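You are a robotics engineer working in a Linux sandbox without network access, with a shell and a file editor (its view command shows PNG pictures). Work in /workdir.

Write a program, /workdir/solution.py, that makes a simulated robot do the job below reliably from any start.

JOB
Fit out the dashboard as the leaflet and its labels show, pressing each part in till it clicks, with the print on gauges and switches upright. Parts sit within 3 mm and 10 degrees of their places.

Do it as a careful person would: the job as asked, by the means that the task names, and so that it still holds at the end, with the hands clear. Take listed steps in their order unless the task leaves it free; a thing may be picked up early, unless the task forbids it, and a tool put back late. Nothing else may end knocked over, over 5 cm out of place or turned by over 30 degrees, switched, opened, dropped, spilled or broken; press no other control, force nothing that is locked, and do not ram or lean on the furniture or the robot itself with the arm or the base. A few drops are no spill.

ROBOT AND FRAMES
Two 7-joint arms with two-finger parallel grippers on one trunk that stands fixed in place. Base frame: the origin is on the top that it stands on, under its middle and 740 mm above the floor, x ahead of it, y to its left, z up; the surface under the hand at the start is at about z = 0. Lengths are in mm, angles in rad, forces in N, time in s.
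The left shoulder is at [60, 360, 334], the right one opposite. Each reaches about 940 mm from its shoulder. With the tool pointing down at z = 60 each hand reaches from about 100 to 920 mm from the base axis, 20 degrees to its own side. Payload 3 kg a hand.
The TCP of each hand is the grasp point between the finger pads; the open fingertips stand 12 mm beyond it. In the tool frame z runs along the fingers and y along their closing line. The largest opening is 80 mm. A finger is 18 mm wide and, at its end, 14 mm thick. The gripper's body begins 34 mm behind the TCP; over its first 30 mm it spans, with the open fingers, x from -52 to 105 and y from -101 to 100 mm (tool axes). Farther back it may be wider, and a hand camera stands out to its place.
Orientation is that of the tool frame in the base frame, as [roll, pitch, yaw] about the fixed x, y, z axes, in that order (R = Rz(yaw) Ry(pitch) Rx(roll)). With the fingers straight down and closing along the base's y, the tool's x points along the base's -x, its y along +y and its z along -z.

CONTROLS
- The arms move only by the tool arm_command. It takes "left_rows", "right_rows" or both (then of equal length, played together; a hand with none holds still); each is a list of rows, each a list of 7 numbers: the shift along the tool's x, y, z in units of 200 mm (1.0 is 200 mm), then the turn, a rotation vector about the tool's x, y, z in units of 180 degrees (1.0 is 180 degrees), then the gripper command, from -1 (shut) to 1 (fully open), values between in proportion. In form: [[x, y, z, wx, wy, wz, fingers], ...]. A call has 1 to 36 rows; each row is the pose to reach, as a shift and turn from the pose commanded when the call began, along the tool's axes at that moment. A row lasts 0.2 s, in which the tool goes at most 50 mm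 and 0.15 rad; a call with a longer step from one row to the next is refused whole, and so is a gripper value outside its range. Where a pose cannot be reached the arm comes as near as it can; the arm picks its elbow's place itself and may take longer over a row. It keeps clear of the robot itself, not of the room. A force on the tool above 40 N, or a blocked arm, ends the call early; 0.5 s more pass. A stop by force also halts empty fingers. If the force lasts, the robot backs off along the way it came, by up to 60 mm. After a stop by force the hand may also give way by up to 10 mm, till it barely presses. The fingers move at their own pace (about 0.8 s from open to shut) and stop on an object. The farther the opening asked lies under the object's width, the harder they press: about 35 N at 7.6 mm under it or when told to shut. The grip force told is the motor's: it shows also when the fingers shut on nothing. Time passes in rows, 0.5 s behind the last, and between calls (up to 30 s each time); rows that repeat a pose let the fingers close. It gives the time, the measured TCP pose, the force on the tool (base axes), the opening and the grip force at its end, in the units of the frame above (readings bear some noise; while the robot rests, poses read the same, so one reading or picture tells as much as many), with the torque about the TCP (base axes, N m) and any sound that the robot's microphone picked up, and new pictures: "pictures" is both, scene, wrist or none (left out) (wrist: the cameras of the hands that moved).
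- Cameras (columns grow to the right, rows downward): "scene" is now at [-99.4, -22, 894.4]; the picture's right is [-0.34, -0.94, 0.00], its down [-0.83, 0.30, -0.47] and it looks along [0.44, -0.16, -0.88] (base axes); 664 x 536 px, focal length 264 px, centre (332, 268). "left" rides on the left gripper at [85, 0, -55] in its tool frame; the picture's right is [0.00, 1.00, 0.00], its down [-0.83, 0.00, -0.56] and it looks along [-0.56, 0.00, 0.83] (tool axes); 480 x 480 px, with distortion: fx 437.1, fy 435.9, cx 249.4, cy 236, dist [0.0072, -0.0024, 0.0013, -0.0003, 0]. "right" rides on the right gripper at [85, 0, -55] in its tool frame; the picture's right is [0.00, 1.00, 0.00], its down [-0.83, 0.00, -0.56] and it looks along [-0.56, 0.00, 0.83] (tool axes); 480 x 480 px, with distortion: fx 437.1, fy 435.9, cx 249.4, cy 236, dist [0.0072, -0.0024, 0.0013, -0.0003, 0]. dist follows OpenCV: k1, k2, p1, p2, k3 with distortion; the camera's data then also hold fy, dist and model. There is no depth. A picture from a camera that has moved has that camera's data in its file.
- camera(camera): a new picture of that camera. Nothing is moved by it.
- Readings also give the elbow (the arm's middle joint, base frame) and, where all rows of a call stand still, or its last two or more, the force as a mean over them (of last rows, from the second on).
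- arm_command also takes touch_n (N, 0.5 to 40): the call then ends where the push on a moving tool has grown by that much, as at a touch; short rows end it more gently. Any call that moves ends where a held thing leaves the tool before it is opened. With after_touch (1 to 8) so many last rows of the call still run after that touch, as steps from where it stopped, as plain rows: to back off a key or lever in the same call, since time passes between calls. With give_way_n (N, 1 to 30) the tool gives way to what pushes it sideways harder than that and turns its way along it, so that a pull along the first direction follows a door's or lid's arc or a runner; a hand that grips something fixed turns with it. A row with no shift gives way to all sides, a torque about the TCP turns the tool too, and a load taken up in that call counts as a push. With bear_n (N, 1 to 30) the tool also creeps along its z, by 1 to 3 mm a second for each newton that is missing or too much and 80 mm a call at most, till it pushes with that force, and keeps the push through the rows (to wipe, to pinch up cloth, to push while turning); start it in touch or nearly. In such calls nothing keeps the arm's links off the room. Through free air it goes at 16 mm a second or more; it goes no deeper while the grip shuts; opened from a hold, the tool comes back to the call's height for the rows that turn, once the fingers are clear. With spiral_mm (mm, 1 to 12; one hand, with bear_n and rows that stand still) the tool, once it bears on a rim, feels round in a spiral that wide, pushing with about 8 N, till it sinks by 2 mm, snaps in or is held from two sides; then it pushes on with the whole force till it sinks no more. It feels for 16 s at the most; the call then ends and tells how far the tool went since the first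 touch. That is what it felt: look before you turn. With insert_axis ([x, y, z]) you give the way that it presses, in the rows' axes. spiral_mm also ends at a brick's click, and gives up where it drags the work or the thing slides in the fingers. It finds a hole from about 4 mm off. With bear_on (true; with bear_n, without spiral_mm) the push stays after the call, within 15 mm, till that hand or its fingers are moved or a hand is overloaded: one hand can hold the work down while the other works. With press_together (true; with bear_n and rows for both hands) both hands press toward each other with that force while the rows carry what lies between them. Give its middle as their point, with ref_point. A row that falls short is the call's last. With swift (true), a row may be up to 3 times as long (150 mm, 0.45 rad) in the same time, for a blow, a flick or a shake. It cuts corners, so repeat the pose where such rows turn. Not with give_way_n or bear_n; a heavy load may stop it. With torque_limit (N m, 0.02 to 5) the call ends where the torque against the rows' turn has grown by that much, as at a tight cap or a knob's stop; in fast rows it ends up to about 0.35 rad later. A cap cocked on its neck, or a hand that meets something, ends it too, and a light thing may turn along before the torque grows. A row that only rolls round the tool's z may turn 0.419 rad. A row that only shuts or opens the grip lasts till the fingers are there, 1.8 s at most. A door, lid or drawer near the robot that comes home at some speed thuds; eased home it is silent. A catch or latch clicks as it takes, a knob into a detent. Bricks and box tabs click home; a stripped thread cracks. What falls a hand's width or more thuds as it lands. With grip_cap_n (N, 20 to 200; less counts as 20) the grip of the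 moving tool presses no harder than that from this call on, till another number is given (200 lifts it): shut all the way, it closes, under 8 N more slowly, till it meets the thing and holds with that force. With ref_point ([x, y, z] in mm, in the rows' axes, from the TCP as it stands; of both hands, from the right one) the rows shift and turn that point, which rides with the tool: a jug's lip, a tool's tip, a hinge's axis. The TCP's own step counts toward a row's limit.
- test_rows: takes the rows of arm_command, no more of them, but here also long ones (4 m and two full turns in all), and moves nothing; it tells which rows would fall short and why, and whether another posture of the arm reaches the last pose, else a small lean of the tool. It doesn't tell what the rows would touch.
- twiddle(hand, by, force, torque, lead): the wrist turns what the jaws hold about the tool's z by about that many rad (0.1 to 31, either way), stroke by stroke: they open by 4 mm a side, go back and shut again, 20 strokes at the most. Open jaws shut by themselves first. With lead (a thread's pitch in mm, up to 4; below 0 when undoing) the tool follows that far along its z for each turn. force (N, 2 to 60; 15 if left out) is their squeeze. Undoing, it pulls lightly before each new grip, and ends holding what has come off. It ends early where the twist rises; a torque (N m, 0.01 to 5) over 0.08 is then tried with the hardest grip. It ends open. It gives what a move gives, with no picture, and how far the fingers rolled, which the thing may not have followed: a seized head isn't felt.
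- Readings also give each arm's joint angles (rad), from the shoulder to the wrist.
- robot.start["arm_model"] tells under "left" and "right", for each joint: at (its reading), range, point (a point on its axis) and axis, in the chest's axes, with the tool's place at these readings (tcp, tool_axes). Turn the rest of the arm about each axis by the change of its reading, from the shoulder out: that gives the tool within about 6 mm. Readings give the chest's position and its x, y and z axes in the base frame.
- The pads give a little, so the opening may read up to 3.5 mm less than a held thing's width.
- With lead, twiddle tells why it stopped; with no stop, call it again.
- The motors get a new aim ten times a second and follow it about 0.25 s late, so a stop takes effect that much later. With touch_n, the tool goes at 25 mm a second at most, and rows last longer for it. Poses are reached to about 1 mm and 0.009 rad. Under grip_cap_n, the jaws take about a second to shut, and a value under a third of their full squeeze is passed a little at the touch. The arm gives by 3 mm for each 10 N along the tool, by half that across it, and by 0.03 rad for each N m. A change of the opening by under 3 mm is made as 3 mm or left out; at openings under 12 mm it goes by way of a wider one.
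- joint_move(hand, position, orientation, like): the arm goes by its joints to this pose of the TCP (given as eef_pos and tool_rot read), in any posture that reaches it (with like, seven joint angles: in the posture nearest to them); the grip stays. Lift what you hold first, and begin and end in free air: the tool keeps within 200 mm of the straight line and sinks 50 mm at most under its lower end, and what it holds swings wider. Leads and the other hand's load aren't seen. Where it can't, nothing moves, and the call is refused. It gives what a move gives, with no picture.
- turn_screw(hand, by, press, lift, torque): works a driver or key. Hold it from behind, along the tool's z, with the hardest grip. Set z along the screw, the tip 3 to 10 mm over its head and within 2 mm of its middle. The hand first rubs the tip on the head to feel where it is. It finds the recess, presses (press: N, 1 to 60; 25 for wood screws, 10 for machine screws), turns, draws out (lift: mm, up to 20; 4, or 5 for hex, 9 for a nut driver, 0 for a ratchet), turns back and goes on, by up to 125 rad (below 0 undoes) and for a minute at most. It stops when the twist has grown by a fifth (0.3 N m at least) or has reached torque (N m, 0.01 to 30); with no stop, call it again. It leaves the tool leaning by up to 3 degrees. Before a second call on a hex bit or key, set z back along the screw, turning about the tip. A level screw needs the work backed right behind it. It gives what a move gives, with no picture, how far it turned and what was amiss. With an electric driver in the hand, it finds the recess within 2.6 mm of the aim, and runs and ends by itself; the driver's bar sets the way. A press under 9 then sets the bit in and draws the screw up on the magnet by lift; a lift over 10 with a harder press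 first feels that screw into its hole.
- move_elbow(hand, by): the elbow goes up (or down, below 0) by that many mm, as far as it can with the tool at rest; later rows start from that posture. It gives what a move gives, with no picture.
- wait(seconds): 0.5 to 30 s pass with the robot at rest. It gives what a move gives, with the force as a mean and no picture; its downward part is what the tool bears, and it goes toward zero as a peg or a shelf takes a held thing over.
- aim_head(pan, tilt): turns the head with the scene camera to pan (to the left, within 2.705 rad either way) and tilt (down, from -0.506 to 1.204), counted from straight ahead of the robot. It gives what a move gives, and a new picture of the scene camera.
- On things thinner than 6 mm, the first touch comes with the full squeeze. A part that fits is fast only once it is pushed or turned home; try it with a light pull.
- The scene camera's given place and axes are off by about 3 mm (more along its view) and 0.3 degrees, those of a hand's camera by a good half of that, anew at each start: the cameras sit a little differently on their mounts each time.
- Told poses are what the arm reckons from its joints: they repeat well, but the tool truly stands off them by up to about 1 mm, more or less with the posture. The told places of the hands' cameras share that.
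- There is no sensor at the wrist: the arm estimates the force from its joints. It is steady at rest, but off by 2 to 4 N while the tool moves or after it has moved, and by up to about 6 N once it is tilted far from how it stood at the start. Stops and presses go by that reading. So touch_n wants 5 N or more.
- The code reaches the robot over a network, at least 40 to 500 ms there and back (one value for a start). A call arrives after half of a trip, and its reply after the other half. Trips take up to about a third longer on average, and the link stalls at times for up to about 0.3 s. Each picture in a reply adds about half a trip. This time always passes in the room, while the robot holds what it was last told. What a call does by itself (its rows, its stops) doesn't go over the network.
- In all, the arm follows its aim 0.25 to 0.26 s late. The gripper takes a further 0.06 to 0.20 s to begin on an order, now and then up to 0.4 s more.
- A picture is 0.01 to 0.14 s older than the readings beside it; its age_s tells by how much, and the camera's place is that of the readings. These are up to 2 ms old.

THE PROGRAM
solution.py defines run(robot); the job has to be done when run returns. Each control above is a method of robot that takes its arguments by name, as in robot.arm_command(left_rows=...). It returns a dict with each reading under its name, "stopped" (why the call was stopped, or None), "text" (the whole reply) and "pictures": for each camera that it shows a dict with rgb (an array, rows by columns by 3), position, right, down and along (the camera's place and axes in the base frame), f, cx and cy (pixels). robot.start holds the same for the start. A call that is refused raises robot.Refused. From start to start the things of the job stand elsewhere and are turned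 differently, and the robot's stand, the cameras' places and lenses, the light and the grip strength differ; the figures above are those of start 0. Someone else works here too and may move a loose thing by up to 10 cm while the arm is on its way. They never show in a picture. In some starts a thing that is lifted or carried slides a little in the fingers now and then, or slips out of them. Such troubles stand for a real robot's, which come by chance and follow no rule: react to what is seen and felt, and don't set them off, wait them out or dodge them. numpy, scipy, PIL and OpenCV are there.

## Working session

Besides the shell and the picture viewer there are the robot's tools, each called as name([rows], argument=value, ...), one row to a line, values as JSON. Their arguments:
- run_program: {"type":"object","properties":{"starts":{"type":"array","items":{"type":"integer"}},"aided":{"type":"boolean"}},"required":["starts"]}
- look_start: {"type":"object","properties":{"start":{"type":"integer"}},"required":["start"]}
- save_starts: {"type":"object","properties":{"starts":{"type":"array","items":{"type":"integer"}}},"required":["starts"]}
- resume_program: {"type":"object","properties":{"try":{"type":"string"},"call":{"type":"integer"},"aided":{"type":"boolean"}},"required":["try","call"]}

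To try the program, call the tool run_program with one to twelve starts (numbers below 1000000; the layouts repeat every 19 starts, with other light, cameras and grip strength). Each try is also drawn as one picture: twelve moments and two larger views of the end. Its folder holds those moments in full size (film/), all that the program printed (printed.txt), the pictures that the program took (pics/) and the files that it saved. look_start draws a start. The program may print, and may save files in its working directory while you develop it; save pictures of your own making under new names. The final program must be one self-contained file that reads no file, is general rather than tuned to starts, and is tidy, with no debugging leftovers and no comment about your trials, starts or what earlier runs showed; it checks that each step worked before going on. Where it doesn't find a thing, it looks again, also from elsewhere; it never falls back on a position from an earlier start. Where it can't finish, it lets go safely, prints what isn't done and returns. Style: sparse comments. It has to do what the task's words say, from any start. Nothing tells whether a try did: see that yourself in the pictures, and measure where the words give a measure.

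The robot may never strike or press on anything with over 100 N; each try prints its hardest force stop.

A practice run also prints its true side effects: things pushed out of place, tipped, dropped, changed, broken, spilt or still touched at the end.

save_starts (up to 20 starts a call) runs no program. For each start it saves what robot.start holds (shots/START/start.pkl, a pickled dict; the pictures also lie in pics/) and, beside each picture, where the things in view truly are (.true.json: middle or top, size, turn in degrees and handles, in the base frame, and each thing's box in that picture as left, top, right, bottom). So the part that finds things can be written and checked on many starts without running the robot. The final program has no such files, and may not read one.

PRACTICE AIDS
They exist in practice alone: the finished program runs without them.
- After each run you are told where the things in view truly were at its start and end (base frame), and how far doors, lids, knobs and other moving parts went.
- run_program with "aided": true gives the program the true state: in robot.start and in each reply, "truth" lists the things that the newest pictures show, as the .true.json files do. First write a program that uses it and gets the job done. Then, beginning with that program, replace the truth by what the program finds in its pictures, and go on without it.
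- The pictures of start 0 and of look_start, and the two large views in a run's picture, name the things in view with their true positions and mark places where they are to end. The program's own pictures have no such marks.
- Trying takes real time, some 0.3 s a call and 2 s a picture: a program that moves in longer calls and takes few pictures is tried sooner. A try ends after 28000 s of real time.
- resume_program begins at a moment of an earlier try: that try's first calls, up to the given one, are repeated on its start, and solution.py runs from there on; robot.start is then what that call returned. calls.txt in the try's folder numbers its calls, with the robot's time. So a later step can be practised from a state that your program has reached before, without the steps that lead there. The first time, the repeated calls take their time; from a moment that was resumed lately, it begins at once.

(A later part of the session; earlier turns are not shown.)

```bash
cd /workdir && ls && cat build.py && cat src/p1_kin.py src/p2_body.py
```

```text
anom.sh
ba.pkl
build.py
dev.py
drop.py
e.py
f.sh
found0.pkl
found19.pkl
kin.py
lib0.py
m1.py
m2.py
m3.py
o1.txt
o2.txt
only.py
pics
pl.pkl
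pp.pkl
pr1.py
probe.py
px.py
runs
sheet.py
shots
solution.py
src
src_v1
src_v2
src_v3
src_v4
start0
t1.py
t10.py
t11.py
t12.py
t13.py
t14.py
t15.py
t16.py
t17.py
t18.py
t19.py
t2.py
t20.py
t21.py
t22.py
t23.py
t24.py
t25.py
t26.py
t27.py
t28.py
t29.py
t3.py
t4.py
t5.py
t6.py
t7.py
t8.py
t9.py
v
xbase.py
import sys,glob
src=''.join(open(f).read() for f in sorted(glob.glob('/workdir/src/p*.py')))
if 'final' in sys.argv:
    src=''.join(l for l in src.splitlines(True) if not l.rstrip().endswith('#dev'))
else: src+=open('/workdir/src/dev_head.py').read()
open('/workdir/solution.py','w').write(src); compile(src,'s','exec')
"""Fits out the dashboard: gauges, switches, fuses, fuse cover, outlet, stop button and cap.

Lengths are in mm, angles in rad. A pose is a 4 x 4 matrix in the base frame. The frame of a part
has its origin in the middle of its foot, z up and y toward the top of its print.
"""
import copy
import itertools
from dataclasses import dataclass

import cv2
import numpy as np
from scipy.optimize import linear_sum_assignment
from scipy.spatial import ConvexHull
from scipy.spatial.transform import Rotation

HANDS = ("left", "right")
OTHER = {"left": "right", "right": "left"}
UP = np.array([0.0, 0.0, 1.0])
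inv = np.linalg.inv
norm = np.linalg.norm


class Trouble(Exception):
    """A step did not work."""


class Slip(Exception):
    """The held part has left the hand."""


# ---------------------------------------------------------------- poses

def pose(position=(0, 0, 0), turn=(0, 0, 0)):
    T = np.eye(4)
    T[:3, :3] = Rotation.from_rotvec(turn).as_matrix()
    T[:3, 3] = position
    return T


def flat(x, y, z=0.0, yaw=0.0):
    return pose((x, y, z), (0, 0, yaw))


def raised(T, height):
    return flat(0, 0, height) @ T


def carry(T, points):
    return np.asarray(points, float) @ T[:3, :3].T + T[:3, 3]


def yaw_of(T):
    return np.arctan2(T[1, 0], T[0, 0])


def turn_of(T):
    return Rotation.from_matrix(T[:3, :3]).as_rotvec()


def upright(T):
    return T[2, 2] > 0.8


def wrap(angle):
    return (angle + np.pi) % (2 * np.pi) - np.pi


def tool_down(position, heading, lean=0.0):
    """Tool pose whose camera looks toward heading; a lean above 0 steepens its view."""
    return flat(*position, heading) @ pose(turn=(0, np.pi + lean, 0))


# ---------------------------------------------------------------- arm model

def spin(axis, angles):
    K = np.cross(np.eye(3), axis)
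    angles = np.asarray(angles)[..., None, None]
    return np.eye(3) + np.sin(angles) * K + (1 - np.cos(angles)) * (K @ K)


def angle_about(axis, a, b):
    return np.arctan2(np.cross(a, b) @ axis, np.sum(a * b, -1) - (a @ axis) * (b @ axis))


def two_turns(first, second, a, b, sign):
    """Angles about two square axes with spin(first) @ spin(second) @ a = b; nan where none."""
    s, t = b @ first, a @ second
    rest = np.sum(b * b, -1) - s * s - t * t
    out = sign * np.sqrt(np.where(rest >= 0, rest, np.nan))
    mid = s[:, None] * first + t[:, None] * second + out[:, None] * np.cross(first, second)
    return angle_about(first, mid, b), angle_about(second, a, mid)


def turned(R, v):
    return (R @ v[..., None])[..., 0]


PALM_BALLS = ([(0, y, -66, 33) for y in (-68, -34, 0, 34, 68)]
              + [(85, 0, -62, 28), (55, 0, -85, 24), (-33, 0, -58, 23)])
WRIST_BALLS = [(0, 0, -125, 45), (0, 0, -170, 45), (0, 0, -215, 48), (0, 0, -258, 44)]
MAST_BALLS = np.array([(0, 0, 20, 52), (0, 0, 62, 38)]
                      + [(x, y, 95, 14) for x in range(-100, 61, 20) for y in (-14, 14)]
                      + [(18 - 0.19 * z, 0, z, 36) for z in range(140, 900, 45)], float)


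def gaps(centres, radii, balls):
    """Least distance from each set of balls to other balls."""
    square = (np.sum(centres ** 2, -1)[..., None] + np.sum(balls[..., None, :, :3] ** 2, -1)
              - 2 * centres @ balls[..., :3].swapaxes(-1, -2))
    return (np.sqrt(abs(square)) - radii[:, None] - balls[..., None, :, 3]).min((-1, -2))


class Arm:
    """Kinematics of one arm, and its shape as balls."""

    def __init__(self, model, chest):
        self.at = np.array(model["at"])
        self.low, self.high = np.array(model["range"]).T
        self.axis = np.array(model["axis"])
        self.axis /= norm(self.axis, axis=1, keepdims=True)
        self.point = np.array(model["point"]) + chest
        self.tool = pose(np.array(model["tcp"]) + chest,
                         Rotation.from_matrix(np.array(model["tool_axes"]).T).as_rotvec())
        a, p = self.axis, self.point
        self.shoulder, elbow, wrist = p[1], p[3], p[4]
        back = a[4] * np.sign(a[4] @ (elbow - wrist))
        side = np.sign(a[0][2])
        balls = [(0, (*p[0][:2], z), r) for z, r in ((20, 80), (80, 72), (140, 60), (200, 60))]
        balls += [(0, p[0] * (1, 1, 0) + (-80, 0, 50), 75)]
        balls += [(1, p[1] + s * a[1], 62) for s in (-65, 0, 65)]
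        balls += [(1, p[1] - 70 * UP - 35 * side * a[1], 60)]
        balls += [(2, p[1] + s * (p[2] - p[1]), 62) for s in (0.3, 0.5, 0.7, 0.9)]
        balls += [(3, elbow + s * a[3], 60) for s in (-55, 0, 55)]
        balls += [(4, wrist + s * back, 60) for s in (340, 280, 225)]
        balls += [(5, wrist + s * back + 78 * side * a[5], r) for s, r in ((190, 38), (140, 34), (90, 34))]
        balls += [(5, wrist + 75 * side * a[5], 52), (6, wrist, 52)]
        balls += [(7, carry(self.tool, b[:3]), b[3]) for b in PALM_BALLS + WRIST_BALLS]
        self.link, self.centre, self.radius = (np.array(c) for c in zip(*balls))

    def links(self, Q):
        R, t = [np.tile(np.eye(3), (len(Q), 1, 1))], [np.zeros((len(Q), 3))]
        for j in range(7):
            S = spin(self.axis[j], Q[:, j] - self.at[j])
            t.append(t[-1] + turned(R[-1], self.point[j] - S @ self.point[j]))
            R.append(R[-1] @ S)
        return np.stack(R, 1), np.stack(t, 1)

    def shape(self, Q):
        """Ball centres and tool poses of these postures."""
        R, t = self.links(np.atleast_2d(Q))
        T = np.tile(np.eye(4), (len(R), 1, 1))
        T[:, :3, :3], T[:, :3, 3] = R[:, 7], t[:, 7]
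        return turned(R[:, self.link], self.centre) + t[:, self.link], T @ self.tool

    def balls(self, q):
        return np.column_stack([self.shape(q)[0][0], self.radius])

    def own_room(self, centres):
        """Room to spare between the arm and itself or the camera mast."""
        link, radius = self.link, self.radius
        balls = np.concatenate([centres, np.tile(radius[:, None], (len(centres), 1, 1))], 2)
        palm = np.flatnonzero(link == 7)[:len(PALM_BALLS)]
        pairs = ((link >= 5, link <= 1, 32), (link == 7, link == 2, 28), (palm, np.isin(link, (4, 5)), 5))
        found = [gaps(centres[:, a], radius[a], balls[:, b]) - margin for a, b, margin in pairs]
        return np.min(found + [gaps(centres[:, link > 1], radius[link > 1], MAST_BALLS) - 3], 0)

    def postures(self, T):
        """The postures that reach a tool pose, swept over the last joint."""
        a, p, shoulder = self.axis, self.point, self.shoulder
        last = np.tile(np.arange(self.low[6], self.high[6], 0.03) - self.at[6], 4)
        wrist_side, shoulder_side = np.repeat([[1, 1, -1, -1], [1, -1, 1, -1]], len(last) // 4, 1)
        G = T @ inv(self.tool)
        undo = spin(a[6], -last)
        R6 = G[:3, :3] @ undo
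        reach = shoulder - carry(G, p[6] + undo @ (p[4] - p[6]))
        upper, fore = (v - (v @ a[3]) * a[3] for v in (shoulder - p[3], p[4] - p[3]))
        cos = (upper @ upper + fore @ fore - np.sum(reach ** 2, 1)) / (2 * norm(upper) * norm(fore))
        elbow = angle_about(a[3], fore, upper) - np.arccos(np.where(abs(cos) <= 1, cos, np.nan))
        seen = spin(a[3], -elbow) @ (shoulder - p[3]) + p[3] - p[4]
        fifth, sixth = two_turns(a[4], a[5], turned(R6.swapaxes(1, 2), reach), seen, wrist_side)
        R3 = R6 @ spin(a[5], -sixth) @ spin(a[4], -fifth) @ spin(a[3], -elbow)
        first, second = two_turns(a[0], a[1], np.tile(a[2], (len(last), 1)), R3 @ a[2], shoulder_side)
        rest = spin(a[1], -second) @ spin(a[0], -first) @ R3
        third = angle_about(a[2], a[3], rest @ a[3])
        Q = np.column_stack([first, second, third, elbow, fifth, sixth, last]) + self.at
        Q = self.low + (Q - self.low) % (2 * np.pi)
        return Q[(Q <= self.high).all(1)]

    def slack(self, Q):
        return np.minimum(Q - self.low, self.high - Q).min(-1)


# ---------------------------------------------------------------- obstacles and motion

def box(T, size, centre=(0, 0, 0)):
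    return inv(T @ pose(centre)), np.array(size) / 2


def box_gaps(centres, radii, boxes):
    """Least distance from each set of balls to the boxes."""
    least = np.full(centres.shape[:-2], np.inf)
    for back, half in boxes:
        d = abs(carry(back, centres)) - half
        d = norm(np.maximum(d, 0), axis=-1) + np.minimum(d.max(-1), 0)
        least = np.minimum(least, (d - radii).min(-1))
    return least


def finger_balls(opening):
    one = np.array([(x, 7, z, 7) for x in (-3, 3) for z in (5, -4)] + [(0, 12, -15, 10), (0, 17, -27, 11)], float)
    one[:, 1] += opening / 2
    return np.vstack([one, one * (1, -1, 1, 1)])


def tool_balls(opening):
    """The fingers and the underside of the hand, more finely than the arm's balls."""
    under = ([(x, y, -46, 12) for x in (-14, 14) for y in range(-90, 91, 20)]
             + [(x, y, -50, 12) for x in (-40, 76, 94) for y in (-10, 10)])
    return np.vstack([finger_balls(opening), under])


class Body:
    """The robot: its readings, and moves that keep clear of the room."""

    def __init__(self, robot):
        self.robot = robot
        self.readings = dict(robot.start)
        chest = np.array(self.readings["chest position"])
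        self.arm = {h: Arm(self.readings["arm_model"][h], chest) for h in HANDS}
        self.opening = {h: self.readings[h + "_opening"] for h in HANDS}
        self.load = {h: [] for h in HANDS}
        self.bumps = {h: [] for h in HANDS}
        self.resting, self.clicks, self.pops = {}, 0, 0
        self.walls, self.tall, self.low = [], [], []
        self.random = np.random.default_rng(0)

    def call(self, name, **arguments):
        reply = getattr(self.robot, name)(**arguments)
        before = {h: self.joints(h) for h in HANDS}  #dev
        self.readings.update(reply)
        self.calls = getattr(self, "calls", 0) + 1  #dev
        for h in HANDS:  #dev
            if name == "arm_command" and norm(self.joints(h) - before[h]) > 0.5: log(f"    drift {h} {(self.joints(h) - before[h]).round(2).tolist()}")  #dev
            if "like" in arguments and h == arguments["hand"] and norm(self.joints(h) - arguments["like"]) > 0.5: log(f"    unlike {h} {(self.joints(h) - arguments['like']).round(2).tolist()}")  #dev
        for line in reply["text"].splitlines():  #dev
            if line.startswith("heard") and line != "heard: snap" or "left the tool" in line or "passed its limit" in line or "block" in line or "slid" in line: log("    ! " + name + " " + line[:200])  #dev
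        heard = " ".join(line for line in reply["text"].splitlines() if line.startswith("heard"))
        self.clicks += "snap" in heard or "click" in heard
        self.pops += "pop" in heard
        stopped = reply.get("stopped") or ""
        for hand in HANDS:
            if self.load[hand] and ("left the tool" in stopped or self.width(hand) < 2):
                self.load[hand] = []
                raise Slip()
        return stopped

    def tool(self, hand):
        turn = Rotation.from_euler("xyz", self.readings[hand + "_tool_rot"]).as_rotvec()
        return pose(self.readings[hand + "_eef_pos"], turn)

    def joints(self, hand):
        return np.array(self.readings[hand + "_joint angles"])

    def width(self, hand):
        return self.readings[hand + "_opening"]

    def balls(self, hand):
        return self.arm[hand].balls(self.joints(hand))

    def rows(self, hand, target, step):
        change = inv(self.tool(hand)) @ target
        shift, turn = change[:3, 3], turn_of(change)
        count = min(int(max(norm(shift) / step, norm(turn) / 0.1)) + 1, 33)
        fingers = float(np.clip(self.opening[hand] / 40 - 1, -1, 1))
        return [[*(shift * k / count / 200).tolist(), *(turn * k / count / np.pi).tolist(), fingers]
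                for k in range(1, count + 1)]

    def slide(self, hand, target, step=25.0, **options):
        """A short straight move; gives why it stopped, if it did."""
        for _ in range(2):
            stopped = self.call("arm_command", **{hand + "_rows": self.rows(hand, target, step)}, **options)
            if stopped or options or norm((self.tool(hand) - target)[:3, 3]) < 3:
                break
        return stopped

    def stay(self, hand, count=1, **options):
        rows = self.rows(hand, self.tool(hand), 1.0) * count
        return self.call("arm_command", **{hand + "_rows": rows}, **options)

    def grip(self, hand, opening):
        self.opening[hand] = opening
        self.stay(hand, 2)

    def push(self, hand, force, **options):
        """Bears straight down; tells whether something clicked."""
        clicks = self.clicks
        self.stay(hand, 3, bear_n=force, insert_axis=(-self.tool(hand)[2, :3]).tolist(), **options)
        return self.clicks > clicks

    def room(self, hand, Q, other, moving=False):
        """Room to spare at these postures; a moving arm keeps well above the low things too."""
        arm = self.arm[hand]
        centres, T = arm.shape(Q)
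        free, radius = centres[:, arm.link > 1], arm.radius[arm.link > 1]
        found = [arm.own_room(centres), gaps(free, radius, other) - 33,
                 box_gaps(free, radius, self.walls) - 50, box_gaps(free, radius, self.tall) - 10 - 12 * moving,
                 (free[..., 2] - radius).min(1) - 8]
        if moving:
            tips = np.vstack([finger_balls(self.opening[hand])[[0, 6]] + (0, 0, 0, 8), *self.load[hand]])
            ends = tips[:, :3] @ T[:, :3, :3].swapaxes(1, 2) + T[:, None, :3, 3]
            found += [box_gaps(np.hstack([free, ends]), np.append(radius, tips[:, 3]), self.tall + self.low) - 15,
                      gaps(ends, tips[:, 3], np.vstack([other, self.fixed_balls(hand)])) - 22,
                      gaps(ends, tips[:, 3], MAST_BALLS) - 5, -300 * T[:, 2, 2] - 60, 620 - T[:, 2, 3]]
            found += [200 * (norm(Q - bump, axis=1) - 0.3) for bump in self.bumps[hand]]
        return np.min(found, 0)

    def fixed_balls(self, hand):
        """What stays in place of an arm however it turns."""
        arm = self.arm[hand]
        return np.vstack([self.balls(hand)[arm.link == 0], (*arm.shoulder, 62)])

    def reach(self, hand, poses):
        """Cost and postures of the best way to run through nearby tool poses; None if there is none."""
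        arm, other = self.arm[hand], self.fixed_balls(OTHER[hand])
        ways, cost = None, 0
        for T in reversed(poses):
            Q = arm.postures(T)
            Q = Q[(arm.slack(Q) > 0.08) & (Q[:, 3] > 0.62)]
            if ways is not None and len(Q):
                step = norm(ways[0][:, None] - Q, axis=2)
                Q, cost = Q[step.argmin(1)], cost + np.where(step.min(1) < 0.9, 0, np.inf)
            if not len(Q):
                return None
            spare = self.room(hand, Q, other)
            strain = (0.5 * Q[:, 2] ** 2 + 0.5 * Q[:, 4] ** 2 + 2 * np.exp(-arm.slack(Q) / 0.15)
                      + 2 * np.exp((0.62 - Q[:, 3]) / 0.2) + 2 * np.exp(-abs(spare) / 12))
            cost = cost + np.where(spare > 0, strain / len(poses), np.inf)
            keep = np.isfinite(cost)
            if not keep.any():
                return None
            ways, cost = [W[keep] for W in [Q] + (ways or [])], cost[keep]
        best = cost.argmin()
        return cost[best], np.array([W[best] for W in ways])

    def route(self, hand, goal):
        """Postures from here to the goal with free straight runs of the joints between them."""
        arm, start, other = self.arm[hand], self.joints(hand), self.balls(OTHER[hand])
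        if self.room(hand, goal, other)[0] < -5:
            raise Trouble(f"no room for the {hand} arm")
        tight = np.minimum(self.room(hand, np.array([start, goal]), other, True) - 4, 0)

        def free(a, b):
            Q = np.linspace(a, b, int(norm(b - a) / 0.04) + 2)
            away = np.array([norm(Q - start, axis=1), norm(Q - goal, axis=1)])
            allowed = (tight[:, None] * np.clip(1.5 - away / 0.5, 0, 1)).min(0)
            return (self.room(hand, Q, other, True) >= allowed).all()

        if free(start, goal):
            return [goal]
        trees = [[[start]], [[goal]]]
        for attempt in range(1500):
            mine, theirs = trees[attempt % 2], trees[1 - attempt % 2]
            aim = start + self.random.random() * (goal - start) + self.random.normal(0, 0.25 + attempt / 600, 7)
            aim = np.clip(aim, arm.low + 0.08, arm.high - 0.08)
            near = min(mine, key=lambda way: norm(way[-1] - aim))
            aim = near[-1] + (aim - near[-1]) * min(1, 0.8 / norm(aim - near[-1]))
            if not free(near[-1], aim):
                continue
            mine.append(near + [aim])
            facing = min(theirs, key=lambda way: norm(way[-1] - aim))
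            if free(aim, facing[-1]):
                way = (mine[-1] + facing[::-1])[::-1 if attempt % 2 else 1]
                short = [0]
                while short[-1] < len(way) - 1:
                    here = short[-1]
                    short.append(next(k for k in range(len(way) - 1, here, -1)
                                      if k == here + 1 or free(way[here], way[k])))
                return [way[k] for k in short[1:]]
        raise Trouble(f"no free way for the {hand} arm")

    def swing(self, hand, goal, first):
        """Runs the joints to a posture, in pieces over which the tool goes nearly straight; tells if they got there."""
        arm, start = self.arm[hand], self.joints(hand)
        poses = arm.shape(np.linspace(start, goal, 11))[1]
        path = poses[:, :3, 3]
        bow = norm(path - np.linspace(path[0], path[-1], 11), axis=1).max()
        if bow > 90 or path[:, 2].min() < min(path[0, 2], path[-1, 2]) - 25:
            return self.swing(hand, (start + goal) / 2, first) and self.swing(hand, goal, first)
        turn = Rotation.from_matrix(poses[-1, :3, :3]).as_euler("xyz")
        try:
            stopped = self.call("joint_move", hand=hand, position=path[-1].tolist(),
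                                orientation=turn.tolist(), like=goal.tolist())
        except self.robot.Refused:
            log(f"    refused {hand} {start.round(2).tolist()} {goal.round(2).tolist()}")  #dev
            other = self.joints(OTHER[hand])
            if first:
                self.make_way(OTHER[hand], np.vstack([arm.balls(start), arm.balls(goal)]), 200)
            if norm(self.joints(OTHER[hand]) - other) < 0.05:
                any(self.slide(hand, T, 30) for T in poses[2:7:2])
            return False
        if stopped:
            ahead = goal - self.joints(hand)
            self.bumps[hand].append(self.joints(hand) + 0.3 * ahead / max(norm(ahead), 0.3))
            raise Trouble(f"the {hand} arm met something")
        return norm(self.joints(hand) - goal) < 0.8

    def travel(self, hand, goal, first=True):
        """Takes an arm to a posture; the other gives way if this one comes first."""
        target = self.arm[hand].shape(goal)[1][0]
        for attempt in range(6):
            off = inv(self.tool(hand)) @ target
            if norm(off[:3, 3]) < 4 and norm(turn_of(off)) < 0.03 and norm(self.joints(hand) - goal) < 1 + attempt / 2:
                return
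            all(self.swing(hand, q, first) for q in self.route(hand, goal))
        raise Trouble(f"the {hand} arm does not get there")

    def rests(self, hand):
        """Postures in free air ahead of the shoulders, with the tool about down."""
        arm = self.arm[hand]
        Q = self.random.uniform((-2, -0.9, -1, 1.0, -0.6, -0.4, -2), (2, 0.7, 1, 2.9, 0.6, 0.4, 2), (6000, 7))
        Q[:, 5] += np.pi - Q[:, 1] - Q[:, 3]
        x, _, z = arm.shape(Q)[1][:, :3, 3].T
        Q = Q[(arm.slack(Q) > 0.15) & (x > 100) & (z > 200)]
        return Q[self.room(hand, Q, self.fixed_balls(OTHER[hand]), True) > 8][:500]

    def make_way(self, hand, balls, margin=70.0):
        """Folds an arm away from the given balls, unless it is as well where it is."""
        arm, here = self.arm[hand], self.joints(hand)
        if hand not in self.resting:
            self.resting[hand] = self.rests(hand)
        Q = self.resting[hand]
        Q = np.vstack([here, Q[self.room(hand, Q, self.balls(OTHER[hand]), True) > 5]])
        centres = arm.shape(Q)[0]
        gap = np.array([gaps(centres[:, arm.link == k], arm.radius[arm.link == k], balls) for k in range(1, 8)])
        cost = norm(np.maximum(margin - gap, 0), axis=0) + 10 * np.maximum(40 - gap.min(0), 0) + 6 * norm(Q - here, axis=1)
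        for k in cost.argsort()[:3]:
            try:
                return self.travel(hand, Q[k], False)
            except Trouble:
                continue

    def approach(self, hand, postures):
        """Clears the other arm from these postures and from the way there, and goes to the first of them."""
        arm, other = self.arm[hand], OTHER[hand]
        passing = np.linspace(self.joints(hand), postures[0], 5)[1:-1]
        there, between = (np.vstack([arm.balls(q)[arm.link > 1] for q in Q]) for Q in (postures, passing))
        balls = np.vstack([there, between * (1, 1, 1, 0.3)])
        if gaps(balls[:, :3], balls[:, 3], self.balls(other)[arm.link > 0]) < 55:
            self.make_way(other, balls)
        if gaps(there[:, :3], there[:, 3], self.balls(other)[arm.link > 0]) < 40:
            self.make_way(hand, self.balls(other)[arm.link > 1], 200)
            self.make_way(other, there)
        self.travel(hand, postures[0])
```

```bash
cd /workdir && cat src/p6_plan.py
```

```text
# ---------------------------------------------------------------- planning

HOVER = 78.0  # height of a carried part's foot over the bench
LEANS = np.radians([0, 12, -12, 24, -24, 36, -33, 48, 56, 64])
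CAMERA = pose((85, 0, -55), (0, -0.59, 0))


def stances(kind):
    """How a hand may stand to a part, the plainest first: cost, lean, shift and twist."""
    twists = {share * kind.play for share in (0, 0.5, -0.5, 1, -1)}
    return sorted((4 * abs(lean) + shift / 2 + 8 * abs(twist) ** 0.3, lean, shift, twist)
                  for lean in LEANS for shift in kind.shifts for twist in twists)


def grasps(part, T, lean, shift):
    """Tool poses in the frame of a part that lies at T, each with the width between the pads."""
    shape, shift, tips = part.shape, shift * np.sign(lean), 12 * np.cos(lean) + 8 * abs(np.sin(lean))
    if upright(T):
        return [(flat(0, 0, 0, heading) @ tool_down((shift - part.kind.ahead, 0, height + tips), 0, lean), width)
                for heading, width, height in part.kind.grips if abs(shift) < 10 or width < 30]
    x, y, z = carry(T, shape.waist)
    low = carry(T, shape.corners)[:, 2].min()
    low = max(low, *(level for level in (0, STAND.size[2], PANEL_TOP) if level < max(low, 0) + 5))
    z = max(z, low + tips + (0.5 if part.kind is FUSE else 3))
    return [(inv(T) @ flat(x, y, z, np.arctan2(T[1, k], T[0, k]) + side) @ tool_down((shift, 0, 0), 0, lean), shape.size[k])
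            for k in (0, 1) if abs(T[2, k]) < 0.25 for side in (-np.pi / 2, np.pi / 2)]


@dataclass
class Way:
    """How a hand gets at a part: its grasp in the part's frame, and the postures above and at it."""
    cost: float
    hand: str
    grasp: np.ndarray
    width: float
    opening: float
    postures: np.ndarray
    twist: float = 0.0


@dataclass
class Plan:
    cost: float
    take: Way
    put: Way = None  # None where the part is only turned in its place
    goal: np.ndarray = None  # the rim of the seat, or a pose on the bench
    seats: bool = False


def twisted(T, twist):
    return flat(*T[:3, 3], twist) @ flat(*-T[:3, 3]) @ T


def over(rim):
    return raised(rim, HOVER + 14 - rim[2, 3])


class Planner:
    """Chooses hands, grasps and postures."""

    def __init__(self, body, world):
        self.body, self.world = body, world
        self.reached, self.barred = {}, []

    def reach(self, hand, *poses):
        for barred, T in self.barred:
            off = inv(T) @ poses[-1]
            if hand == barred and norm(off[:3, 3]) < 5 and norm(turn_of(off)) < 0.1:
                return None
        key = hand, np.round(np.array(poses) * (30, 30, 30, 1)).astype(int).tobytes()
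        if key not in self.reached:
            self.reached[key] = self.body.reach(hand, poses)
        return self.reached[key]

    def effort(self, hand, found):
        return found[0] + 0.25 * norm(found[1][0] - self.body.joints(hand))

    def hand_room(self, T, opening, things):
        """Room round the hand on its way down to a pose."""
        balls = tool_balls(opening)
        balls = np.vstack([np.column_stack([carry(raised(T, up), balls[:, :3]), balls[:, 3]]) for up in (0, 12, 24, 40)])
        feet = np.vstack([self.body.fixed_balls(hand)[:2] for hand in HANDS])
        return min(clearance(balls, things), (balls[:, 2] - balls[:, 3]).min() + 3,
                   gaps(balls[:, :3], balls[:, 3], feet) - 27)

    def on_bench(self, part, T, hand, grasp, width, twist=0.0):
        """The way to take a part up or put it down at a pose, if there is one."""
        tool = twisted(T @ grasp, twist)
        found = self.reach(hand, raised(tool, HOVER), tool)
        if not found:
            return None
        things = [(shape, raised(at, -3 * (shape is STAND and part.kind is FUSE))) for shape, at in self.world.things(part)]
        room, opening = max((self.hand_room(tool, width + extra, things + [(part.shape, T)]), width + extra)
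                            for extra in (21, 16, 11, 7)[twist == 0:])
        return Way(found[0] + 6 / room, hand, grasp, width, opening, found[1], twist) if room > 1 else None

    def depth_held(self, part, rim, grasp, width):
        """How deep a part can go in before the opening fingers would touch its neighbours."""
        for depth in np.append(np.arange(part.kind.depth, 2, -1.5), 0):
            if self.hand_room(raised(rim, -depth) @ grasp, width + 9, self.world.things(part)) > 1:
                return depth
        return 0

    def at_seat(self, part, rim, hand, grasp, width):
        depth = self.depth_held(part, rim, grasp, width)
        if depth < min(8, part.kind.depth / 2):
            return None
        found = self.reach(hand, over(rim) @ grasp, raised(rim, -depth) @ grasp)
        return found and Way(found[0] + 2 * (1 - depth / part.kind.depth), hand, grasp, width, width + 6, found[1])

    def takes(self, part, T, stance):
        """The ways to take a part up in this stance, the cheapest first."""
        (cost, lean, shift, twist), found = stance, []
        for hand, (grasp, width) in itertools.product(HANDS, grasps(part, T, lean, shift)):
            way = self.on_bench(part, T, hand, grasp, width, twist)
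            if way:
                way.cost = cost + self.effort(hand, (way.cost, way.postures))
                found.append(way)
        return sorted(found, key=lambda way: way.cost)

    def direct(self, part, T, limit):
        """The best plan from T straight to the seat, in stances that cost less than limit."""
        best = None
        for stance in stances(part.kind):
            if stance[0] > limit or best and best.cost < stance[0] + 3:
                break
            for take, turn in itertools.product(self.takes(part, T, stance), part.kind.alike):
                if best and take.cost + 0.5 > best.cost:
                    break
                rim = self.world.panel @ part.rim @ flat(0, 0, 0, turn)
                put = self.at_seat(part, rim, take.hand, take.grasp, take.width)
                if put:
                    cost = take.cost + put.cost + 0.25 * norm(put.postures[0] - take.postures[0])
                    cost += 3 * (len(part.kind.alike) == 2 and turn > 0)
                    if not best or cost < best.cost:
                        best = Plan(cost, take, put, rim, True)
        return best

    def spots(self, part):
        """Free places on the bench, the handiest first."""
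        world = self.world
        places = [world.panel @ flat(u, v, -PANEL_TOP) for u in range(-500, 501, 40) for v in range(-260, 181, 40)]
        places = [T for T in places
                  if clearance(np.array([[*T[:2, 3], 20, 0]]), world.things(part)) > part.shape.radius + 12]
        return sorted(places, key=lambda T: norm((T - part.pose)[:2, 3]) + 1.5 * norm((T - world.panel)[:2, 3]))[:30]

    def turnings(self, part):
        """Grasps from which a toppled part is put down more upright by leaning the other way, the best first."""
        shape, T, found = part.shape, part.pose, []
        rests = [np.eye(4)] + [shape.lying(down) for down in part.kind.downs]
        better = np.array([rest[2, :3] for rest in rests if rest[2, 2] > min(T[2, 2] + 0.3, 0.9)])
        for (cost, lean, shift, twist), other in itertools.product(stances(part.kind), LEANS):
            for grasp, width in () if twist else grasps(part, T, lean, shift):
                there = tool_down((0, 0, 0), 0, other) @ inv(grasp)
                there = shape.grounded(flat(*-carry(there, shape.middle)) @ there)
                tilt = np.arccos(min((better @ there[2, :3]).max(), 1))
                if (tilt < 0.9 and there[2, 2] > T[2, 2] + 0.2
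                        and min(self.hand_room(flat(1000, 0) @ A @ grasp, width, []) for A in (T, there)) > 2.5):
                    found.append((tilt > 0.3, cost + 15 * tilt + 4 * abs(other) - 6 * there[2, 2], grasp, width, there))
        found.sort(key=lambda one: one[1])
        return [[one[1:] for one in found if one[0] == rough][:16] for rough in (False, True)]

    def turn_up(self, part, T, turnings, spots, limit=np.inf):
        for (cost, grasp, width, there), hand in itertools.product(turnings, HANDS):
            take = self.on_bench(part, T, hand, grasp, width)
            for spot, yaw in itertools.product(spots[:12], turns(8)) if take and take.cost < limit else ():
                goal = spot @ flat(0, 0, 0, yaw) @ there
                put = self.on_bench(part, goal, hand, grasp, width)
                if put and put.cost < 5:
                    return Plan(cost + take.cost + put.cost, take, put, goal)
        return None

    def relay(self, part, spots, onward):
        """A plan to a free spot on the bench from which onward has a plan."""
        rest = np.eye(4) if upright(part.pose) else part.shape.grounded(flat(*-part.pose[:3, 3]) @ part.pose)
        groups = [(0, 0.6, -0.6), (1.4, -1.4, 2.3, -2.3, np.pi)] if upright(part.pose) else [turns(8)]
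        goals = dict(enumerate(spot @ flat(0, 0, 0, yaw) @ rest for yaws in groups for spot in spots for yaw in yaws))
        takes = []
        for stance in stances(part.kind):
            if len(takes) == 12 and takes[-1].cost < stance[0] + 3:
                break
            takes = sorted(takes + self.takes(part, part.pose, stance)[:4], key=lambda way: way.cost)[:12]
        for take in takes:
            for k, goal in list(goals.items()):
                put = self.on_bench(part, goal, take.hand, take.grasp, take.width)
                plan = put and onward(goals.pop(k))
                if plan:
                    return Plan(take.cost + put.cost + plan.cost + 2, take, put, goal)
        return None

    def nudge(self, part):
        """A plan that turns a switch toward a hand in a tight place, by closing the fingers on it askew."""
        T, found = part.pose, []
        for lean, twist, hand in itertools.product(LEANS, (0.4, -0.4, 0.75, -0.75), HANDS) if part.kind is SWITCH else ():
            for grasp, width in grasps(part, T, lean, 0):
                way = width < 30 and self.on_bench(part, T, hand, raised(grasp, -9 * upright(T)), width + 30 * abs(twist), twist)
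                found += [Plan(way.cost + 4 * abs(lean), way)] if way else []
        return min(found, key=lambda plan: plan.cost, default=None)

    def plan(self, part):
        """The next move for a loose part."""
        T, standing = part.pose, upright(part.pose)
        if not standing and (part.kind is not FUSE or T[2, 2] < -0.5):
            spots, (sure, rough) = self.spots(part), self.turnings(part)
            return (self.turn_up(part, T, sure, spots)
                    or sure and self.relay(part, spots, lambda goal: self.turn_up(part, goal, sure[:4], spots, 4))
                    or self.turn_up(part, T, rough, spots)
                    or rough and self.relay(part, spots, lambda goal: self.turn_up(part, goal, rough[:4], spots, 4)))
        plan = self.direct(part, T, np.inf if part.kind is FUSE else 7)
        if plan and plan.cost < 12 or standing and part.kind is FUSE:
            return plan
        plans = plan, self.relay(part, self.spots(part), lambda goal: self.direct(part, goal, 0 if standing else 4))
        return min(filter(None, plans), key=lambda one: one.cost, default=None) or self.direct(part, T, np.inf)
```

```bash
cd /workdir && cat src/p7_job.py
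```

```text
# ---------------------------------------------------------------- the job

class Job:
    def __init__(self, robot):
        self.body = Body(robot)
        self.world = World(self.body)
        self.planner = Planner(self.body, self.world)
        self.viewed = []
        self.hand = self.hold = None
        self.clicks = None  # those heard before the part was gripped, till it has been pressed in vain

    # ---- looking

    def views(self, target):
        """Pictures of a point from a hand steeply above it, from new places first."""
        body, found = self.body, []
        for hand, heading, lean in itertools.product(HANDS, turns(12), (0.5, 0.2)):
            T = tool_down((0, 0, 0), heading, lean)
            T[:3, 3] = target - carry(T @ CAMERA, (0, -35, 340))
            way = self.planner.reach(hand, T)
            if way and body.room(hand, way[1], body.fixed_balls(OTHER[hand]), True)[0] > 0:
                again = sum(norm(T[:3, 3] - place) < 60 for place in self.viewed)
                found.append((self.planner.effort(hand, way) - 2 * lean + 3 * again, hand, way[1], T[:3, 3]))
        for _, hand, postures, place in sorted(found, key=lambda one: one[0])[:4]:
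            self.viewed.append(place)
            try:
                body.approach(hand, postures)
            except Trouble as trouble:
                log(f"  view: {trouble}")  #dev
                continue
            yield self.world.picture(hand)

    def look(self, target, sought=None):
        """Looks at the bench round a point, and brings what is known of it up to date."""
        picture = next(self.views(np.array([*target[:2], 20.0])), None)
        if picture:
            self.world.update(picture, sought)
        return picture

    def prepare(self):
        world = self.world
        world.survey(world.find_panel())
        log("missing " + ", ".join(p.name for p in world.loose() if p.pose is None))  #dev
        if not any(world.read_panel(picture) for picture in self.views(carry(world.panel, (-15, -30, 0)))):
            raise Trouble("the panel's labels cannot be read")
        log(f"panel {show(world.panel)}")  #dev
        self.planner.reached.clear()
        first = [part.pose[:3, 3] for part in world.of_kind(GAUGE) + world.of_kind(SWITCH) if part.pose is not None]
        if first:
            self.look(np.median(first, 0))

    def search(self, part):
        """Looks all over the bench, one picture at each step."""
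        world = self.world
        for picture in world.scene_pictures():
            yield world.survey(picture)
        for u, v in itertools.product((-330, 330, -540, 540, 0), (-220, 20)):
            yield self.look(carry(world.panel, (u, v, 0)), part)

    def locate(self, part, search):
        world = self.world
        if part.kind is FUSE and part.last is None:
            self.locate(world.stand, search)
            if part.slot is None:
                picture = self.look(world.stand.pose[:3, 3], world.stand)
                if picture is None or world.stand.pose is None or not world.read_stand(picture):
                    raise Trouble("the fuses cannot be told apart")
        for _ in range(1 + part.sure):
            if part.pose is None and part.last is not None:
                self.look(part.last[:3, 3], part)
                part.fell |= part.pose is None
        if part.pose is None and not any(part.pose is not None for _ in search):
            raise Trouble(f"the {part.name} is not to be seen")

    # ---- handling

    def aim(self, part, way):
        """Looks at a part from above; gives the way as it is then, or None if that is no longer near."""
        body, world, hand = self.body, self.world, way.hand
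        if body.opening[hand] > way.opening + 10:
            body.grip(hand, way.opening)
        self.planner.barred.append((hand, twisted(part.pose @ way.grasp, way.twist)))
        body.approach(hand, way.postures)
        expected, picture = part.pose, world.picture(hand)
        if picture.shows(carry(expected, part.shape.points)).mean() < 0.6 and part.kind is not LID:
            body.grip(hand, 80)
            picture = world.picture(hand)
        world.update(picture, world.stand if part.slot is not None else part)
        if part.pose is None:
            return None
        self.planner.barred.pop()
        change = inv(expected @ way.grasp) @ part.pose @ way.grasp
        if norm(change[:3, 3]) > 15 or norm(turn_of(change)) > 0.15:
            return None
        return self.planner.on_bench(part, part.pose, hand, way.grasp, way.width, way.twist)

    def close_on(self, part, way):
        """Goes down round a part and shuts the fingers; gives the tool's aim."""
        body, hand = self.body, way.hand
        target = twisted(part.pose @ way.grasp, way.twist)
        body.opening[hand], self.hand = way.opening, hand
        self.planner.barred.append((hand, target))
        body.calls += 1  #dev
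        if "fall short" in body.robot.test_rows(**{hand + "_rows": body.rows(hand, target, 10)})["text"]:
            raise Trouble(f"the {hand} arm does not reach the {part.name}")
        above = raised(target, max(64 - target[2, 3], 24))
        below = raised(target, -1.5 * (part.kind is FUSE and not upright(part.pose)))
        body.slide(hand, above, 10) or body.slide(hand, below, 4.5, touch_n=8)
        if norm((body.tool(hand) - target)[:3, 3]) < 5:
            body.grip(hand, 0)
        part.fell = True
        return target

    def nudge(self, part, way):
        target = self.close_on(part, way)
        log(f"  nudge {self.body.width(way.hand)} off {(self.body.tool(way.hand) - target)[:3, 3].round(1)}")  #dev
        if self.body.opening[way.hand] == 0:
            self.body.slide(way.hand, flat(*-20 * target[:2, 2]) @ target, 5, touch_n=8)
        self.let_go(self.body.width(way.hand) + 10)
        self.rise()
        self.lose(part)

    def take(self, part, way):
        body, hand, standing = self.body, way.hand, upright(part.pose)
        target = self.close_on(part, way)
        if body.opening[hand] == 0 and standing and body.width(hand) > way.width + 1 and not way.twist:
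            log(f"  regrip {body.width(hand)}")  #dev
            body.grip(hand, way.opening)
            body.slide(hand, raised(target, 1.2))  # off the flange
            body.grip(hand, 0)
        width = body.width(hand)
        log(f"  grip {width} of {way.width:.1f} off {(inv(body.tool(hand)) @ target)[:3, 3].round(1)} {(body.readings['stopped'] or '')[:60]}")  #dev
        if body.opening[hand] or abs(width - way.width) > max(3.2, way.width * (0.12 if standing else 0.3)):
            body.grip(hand, way.opening + 4)
            body.slide(hand, raised(target, HOVER))
            if width < 2:
                self.planner.barred.pop()
                self.lose(part)
            raise Trouble(f"the fingers missed the {part.name}")
        self.planner.barred.pop()
        self.hold = inv(body.tool(hand)) @ target @ inv(way.grasp)
        self.hold[1, 3] = inv(way.grasp)[1, 3]
        self.clicks = body.clicks
        self.lose(part)
        body.load[hand] = [(*carry(self.hold, (x, 0, part.shape.middle[2])), min(part.shape.radius, 18))
                           for x in np.linspace(-0.4, 0.4, 7) * part.shape.size[0]]
        if way.twist:  # a twisted fuse would wedge in its slot and lift the stand
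            body.slide(hand, twisted(target, 0.08 * np.sign(way.twist)))
            body.slide(hand, target)
        body.slide(hand, raised(body.tool(hand), 14), 5)
        body.slide(hand, raised(target, HOVER))

    def lose(self, part):
        self.world.place(part, None)
        part.slot = None

    def held(self):
        return self.body.tool(self.hand) @ self.hold

    def bring_to(self, T, step, **options):
        """Slides the held part to a pose."""
        return self.body.slide(self.hand, T @ inv(self.hold), step, **options)

    def let_go(self, opening):
        self.body.load[self.hand], self.hold = [], None
        self.body.grip(self.hand, opening)

    def rise(self):
        T = self.body.tool(self.hand)
        self.body.slide(self.hand, raised(T, max(HOVER + 50 - T[2, 3], 10)))

    def set_down(self, part, way, T):
        self.body.approach(self.hand, way.postures)
        self.see_held(part, self.world.picture(self.hand))
        self.bring_to(raised(T, 8), 12, touch_n=8) or self.bring_to(raised(T, -3), 1.2, touch_n=5)
        part.last = self.held()
        self.let_go(max(way.opening, self.body.width(self.hand) + 7))
        self.rise()

    def see_held(self, part, picture, doubt=0.15):
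        """Measures how the part sits in the hand; it has slid if that suits the picture better by doubt."""
        tool = self.body.tool(self.hand)
        (T, found), (slid, better) = (picture.fit(part.shape, self.held(), np.array(spread), self.world.things(), tool)
                                      for spread in ((0.6, 0.5, 0.6, 0.005, 0.01, 0.005), (1.5, 1, 3.5, 0.01, 0.08, 0.01)))
        a, b = (inv(tool) @ X @ inv(self.hold) for X in (T, slid))  #dev
        log(f"  hand {found:.2f} {a[:3, 3].round(1)} {np.degrees(turn_of(a)).round(1)} slid {better:.2f} {b[:3, 3].round(1)} {np.degrees(turn_of(b)).round(1)} width {self.body.width(self.hand)}" + " SLID" * bool(better > found + doubt))  #dev
        keep("hand", part.name, picture, tool, self.hold, T, self.world.panel, self.body.width(self.hand), slid)  #dev
        if better > found + doubt:
            T, found = slid, better
        if part.kind is GAUGE and upright(T) and picture.needle(T) is not None:
            log(f"  needle {np.degrees(yaw_of(inv(T) @ picture.needle(T))):.1f}")  #dev
            T = picture.needle(T)
        if found > 0.3:
            self.hold = inv(tool) @ T

    def enter(self, part, way, rim, doubt):
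        """Puts the held part into its hole as far as the fingers allow; gives the rim as seen, or None if it is not in."""
        body, world, hand, kind = self.body, self.world, self.hand, part.kind
        body.approach(hand, way.postures)
        picture, clicks = world.picture(hand), body.clicks
        self.see_held(part, picture, doubt)
        room = max(self.planner.depth_held(part, rim, inv(self.hold), body.width(hand)), min(8, kind.depth / 2))
        panel, found = picture.fit(world.board, world.panel, np.array([1.5, 1.5, 1.5, 0.004, 0.004, 0.005]),
                                   [(part.shape, self.held())], rim)
        if found > 0.3:
            rim = panel @ inv(world.panel) @ rim

        def depth():
            return rim[2, 3] - self.held()[2, 3]

        stopped = self.bring_to(raised(rim, 9), 12, touch_n=8) or self.bring_to(raised(rim, 3), 1.5, touch_n=6)
        aim = (inv(rim) @ self.held())[:3, 3].round(1)  #dev
        stopped or self.bring_to(raised(rim, -room), 1.2, touch_n=6)
        log(f"  hole {found:.2f} {(rim - world.panel @ part.rim)[:3, 3].round(1)} aim {aim} in {depth():.1f} of {room} clicks {body.clicks - clicks}")  #dev
        if -6 < depth() < 2.5 and body.clicks == clicks:
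            body.push(hand, 10, spiral_mm=4)
            log(f"  spiral {depth():.1f} off {(inv(rim) @ self.held())[:2, 3].round(1)} clicks {body.clicks - clicks}")  #dev
        astray = norm((rim - self.held())[:2, 3]) > 4 and depth() < 0.7 * kind.depth
        if body.clicks == clicks and (depth() < 2.5 or astray):
            return None
        for force in (15, 26):
            if body.clicks == clicks and room > kind.depth - 2:
                body.push(hand, force)
                log(f"  push {force} {depth():.1f} off {(inv(rim) @ self.held())[:2, 3].round(1)} clicks {body.clicks - clicks}")  #dev
        if body.clicks == clicks and depth() > room + 2 and room <= kind.depth - 2:
            self.bring_to(raised(self.held(), depth() - room), 3)
        return rim

    def insert(self, part, way, rim):
        body, world, hand, gripped = self.body, self.world, self.hand, self.hold
        for doubt in (0.15, 0.35, 0.0):
            self.hold = gripped
            seen = self.enter(part, way, rim, doubt)
            if seen is not None:
                break
            body.slide(hand, raised(body.tool(hand), 20), 5)
            body.slide(hand, over(rim) @ way.grasp, 10)
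        else:
            raise Trouble(f"the {part.name} does not go in")
        part.last, width = self.held(), body.width(hand)
        self.let_go(width + (7 if self.planner.hand_room(body.tool(hand), width + 7, world.things()) > 0 else 4))
        self.settle(part, seen)

    def settle(self, part, rim):
        """Sees to it that a part that stands in its hole has clicked."""
        if self.body.clicks == self.clicks:
            self.press(part, rim, part.kind.depth - (rim - part.last)[2, 3])
        self.rise()
        if self.body.clicks == self.clicks:
            self.clicks = None
            raise Trouble(f"the {part.name} did not click")
        part.seat = raised(part.rim, -part.kind.depth)
        self.world.rebuild()

    def point_at(self, place):
        """Brings shut fingers straight above a place on the panel."""
        found = []
        for hand, heading in itertools.product(HANDS, turns(12)):
            T = tool_down(place + 12 * UP, heading + yaw_of(self.world.panel))
            way = self.planner.reach(hand, raised(T, 60), T)
            if way:
                found.append((self.planner.effort(hand, way), hand, way[1]))
        if not found:
            raise Trouble("the panel is out of reach")
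        _, self.hand, postures = min(found, key=lambda one: one[0])
        self.body.approach(self.hand, postures)

    def press(self, part, rim, proud, forces=((20, {}), (30, {}), (30, {"spiral_mm": 2}))):
        """Presses a part home with the foremost point of the shut fingertips on the middle of its top."""
        body, kind = self.body, part.kind
        top, T = carry(rim, (0, 0, part.shape.size[2] - kind.depth)), body.tool(self.hand)
        if T[2, 2] > -0.87 or norm((T[:3, 3] - top) * (1, 1, 0.5)) > 70:
            self.rise()
            self.point_at(top)
        hand, T = self.hand, body.tool(self.hand)
        facing = T[:3, :3].T @ rim[:3, :3] @ (0, kind.slope, -1)
        tip = T[:3, :3] @ (np.clip(10 * facing, -1, 1) * (7, 10, 12))
        body.slide(hand, raised(T, max(top[2] + proud + 10 - tip[2] - T[2, 3], 0)), 10)
        body.grip(hand, 0)
        if body.width(hand) > 3:
            log(f"  shut on it {body.width(hand)}")  #dev
            body.grip(hand, body.width(hand) + 7)
            return False
        T[:3, 3] = top - tip
        body.slide(hand, raised(T, proud + 6), 10)
        body.slide(hand, raised(T, 3), 3, touch_n=8)
        for force, options in forces:
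            clicked = body.push(hand, force, **options)
            log(f"  press {part.name} {force} {options}: top {(body.tool(hand) - T)[:3, 3].round(1)} clicks {clicked}")  #dev
            if clicked:
                return True
        return False

    def mend(self, part):
        """Presses home again what was heard to pop out while a part went in."""
        seated = [other for other in self.world.parts if other.seat is not None]
        for other in sorted(seated, key=lambda other: norm((other.rim - part.rim)[:3, 3]))[:4]:
            if self.body.pops:
                self.body.pops -= self.press(other, self.world.panel @ other.rim, 3, ((20, {}), (30, {})))
                self.rise()
        if self.body.pops:
            raise Trouble(f"a part near the {part.name} has come loose")

    def bring(self, part):
        """Plans a way for a loose part and follows it, to its seat or to a better pose on the bench."""
        for turn in part.kind.alike if part.fell and self.clicks is not None else ():
            rim = self.world.panel @ part.rim @ flat(0, 0, 0, turn)
            off = inv(rim) @ part.pose
            if norm(off[:2, 3]) < 4 and off[2, 3] < -part.kind.depth / 3 and norm(turn_of(off)) < 0.12:
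                self.lose(part)
                return self.settle(part, rim)
        plan = self.planner.plan(part) or self.planner.nudge(part)
        if not part.sure and not (plan and plan.seats) and self.look(part.pose[:3, 3], part):
            return
        if not plan:
            part.absent += (part.pose[:2, 3],)
            self.lose(part)
            raise Trouble(f"the {part.name} is out of reach")
        log(f"{part.name}: t {self.body.readings['time_s']:.0f} call {self.body.calls} " + tell(plan, part))  #dev
        take = self.aim(part, plan.take)
        if take is None:
            return
        if plan.put is None:
            return self.nudge(part, take)
        try:
            self.take(part, take)
            (self.insert if plan.seats else self.set_down)(part, plan.put, plan.goal)
        except Trouble:
            if self.hold is not None:
                self.set_down(part, take, part.last)
            raise

    def fit_part(self, part):
        search, self.clicks, setbacks = self.search(part), None, 0
        for _ in range(45):
            try:
                self.locate(part, search)
                self.bring(part)
            except Slip:
                log(f"SLIP {part.name} at {show(self.held())} call {self.body.calls}")  #dev
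                part.last = self.held()
                self.let_go(self.body.width(self.hand) + 30)
                self.rise()
            except Trouble as trouble:
                log(f"TROUBLE {trouble} (call {self.body.calls})")  #dev
                setbacks += 1
                if "to be seen" in str(trouble) or setbacks > 14: break  #dev
                if self.hold is not None or setbacks > 14:
                    raise
            if part.seat is not None:
                return self.mend(part)
        return log(f"GIVE UP {part.name}")  #dev
        raise Trouble(f"the {part.name} could not be fitted")

    def give_up(self):
        """Puts down what is still held, right where it is."""
        if self.hold is not None:
            self.body.load[self.hand] = []
            self.bring_to(raised(self.held(), -self.held()[2, 3] - 5), 8, touch_n=6)
            self.let_go(self.body.width(self.hand) + 7)
            self.rise()


def run(robot):
    job = Job(robot)
    try:
        job.prepare()
        for part in job.world.parts:
            job.fit_part(part)
    except Exception as trouble:
        import traceback; traceback.print_exc()  #dev
        print("Stopped:", repr(trouble))
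        job.give_up()
    finally:  #dev
        finish()  #dev
    print("Not done:", ", ".join(part.name for part in job.world.parts if part.seat is None) or "nothing")
```

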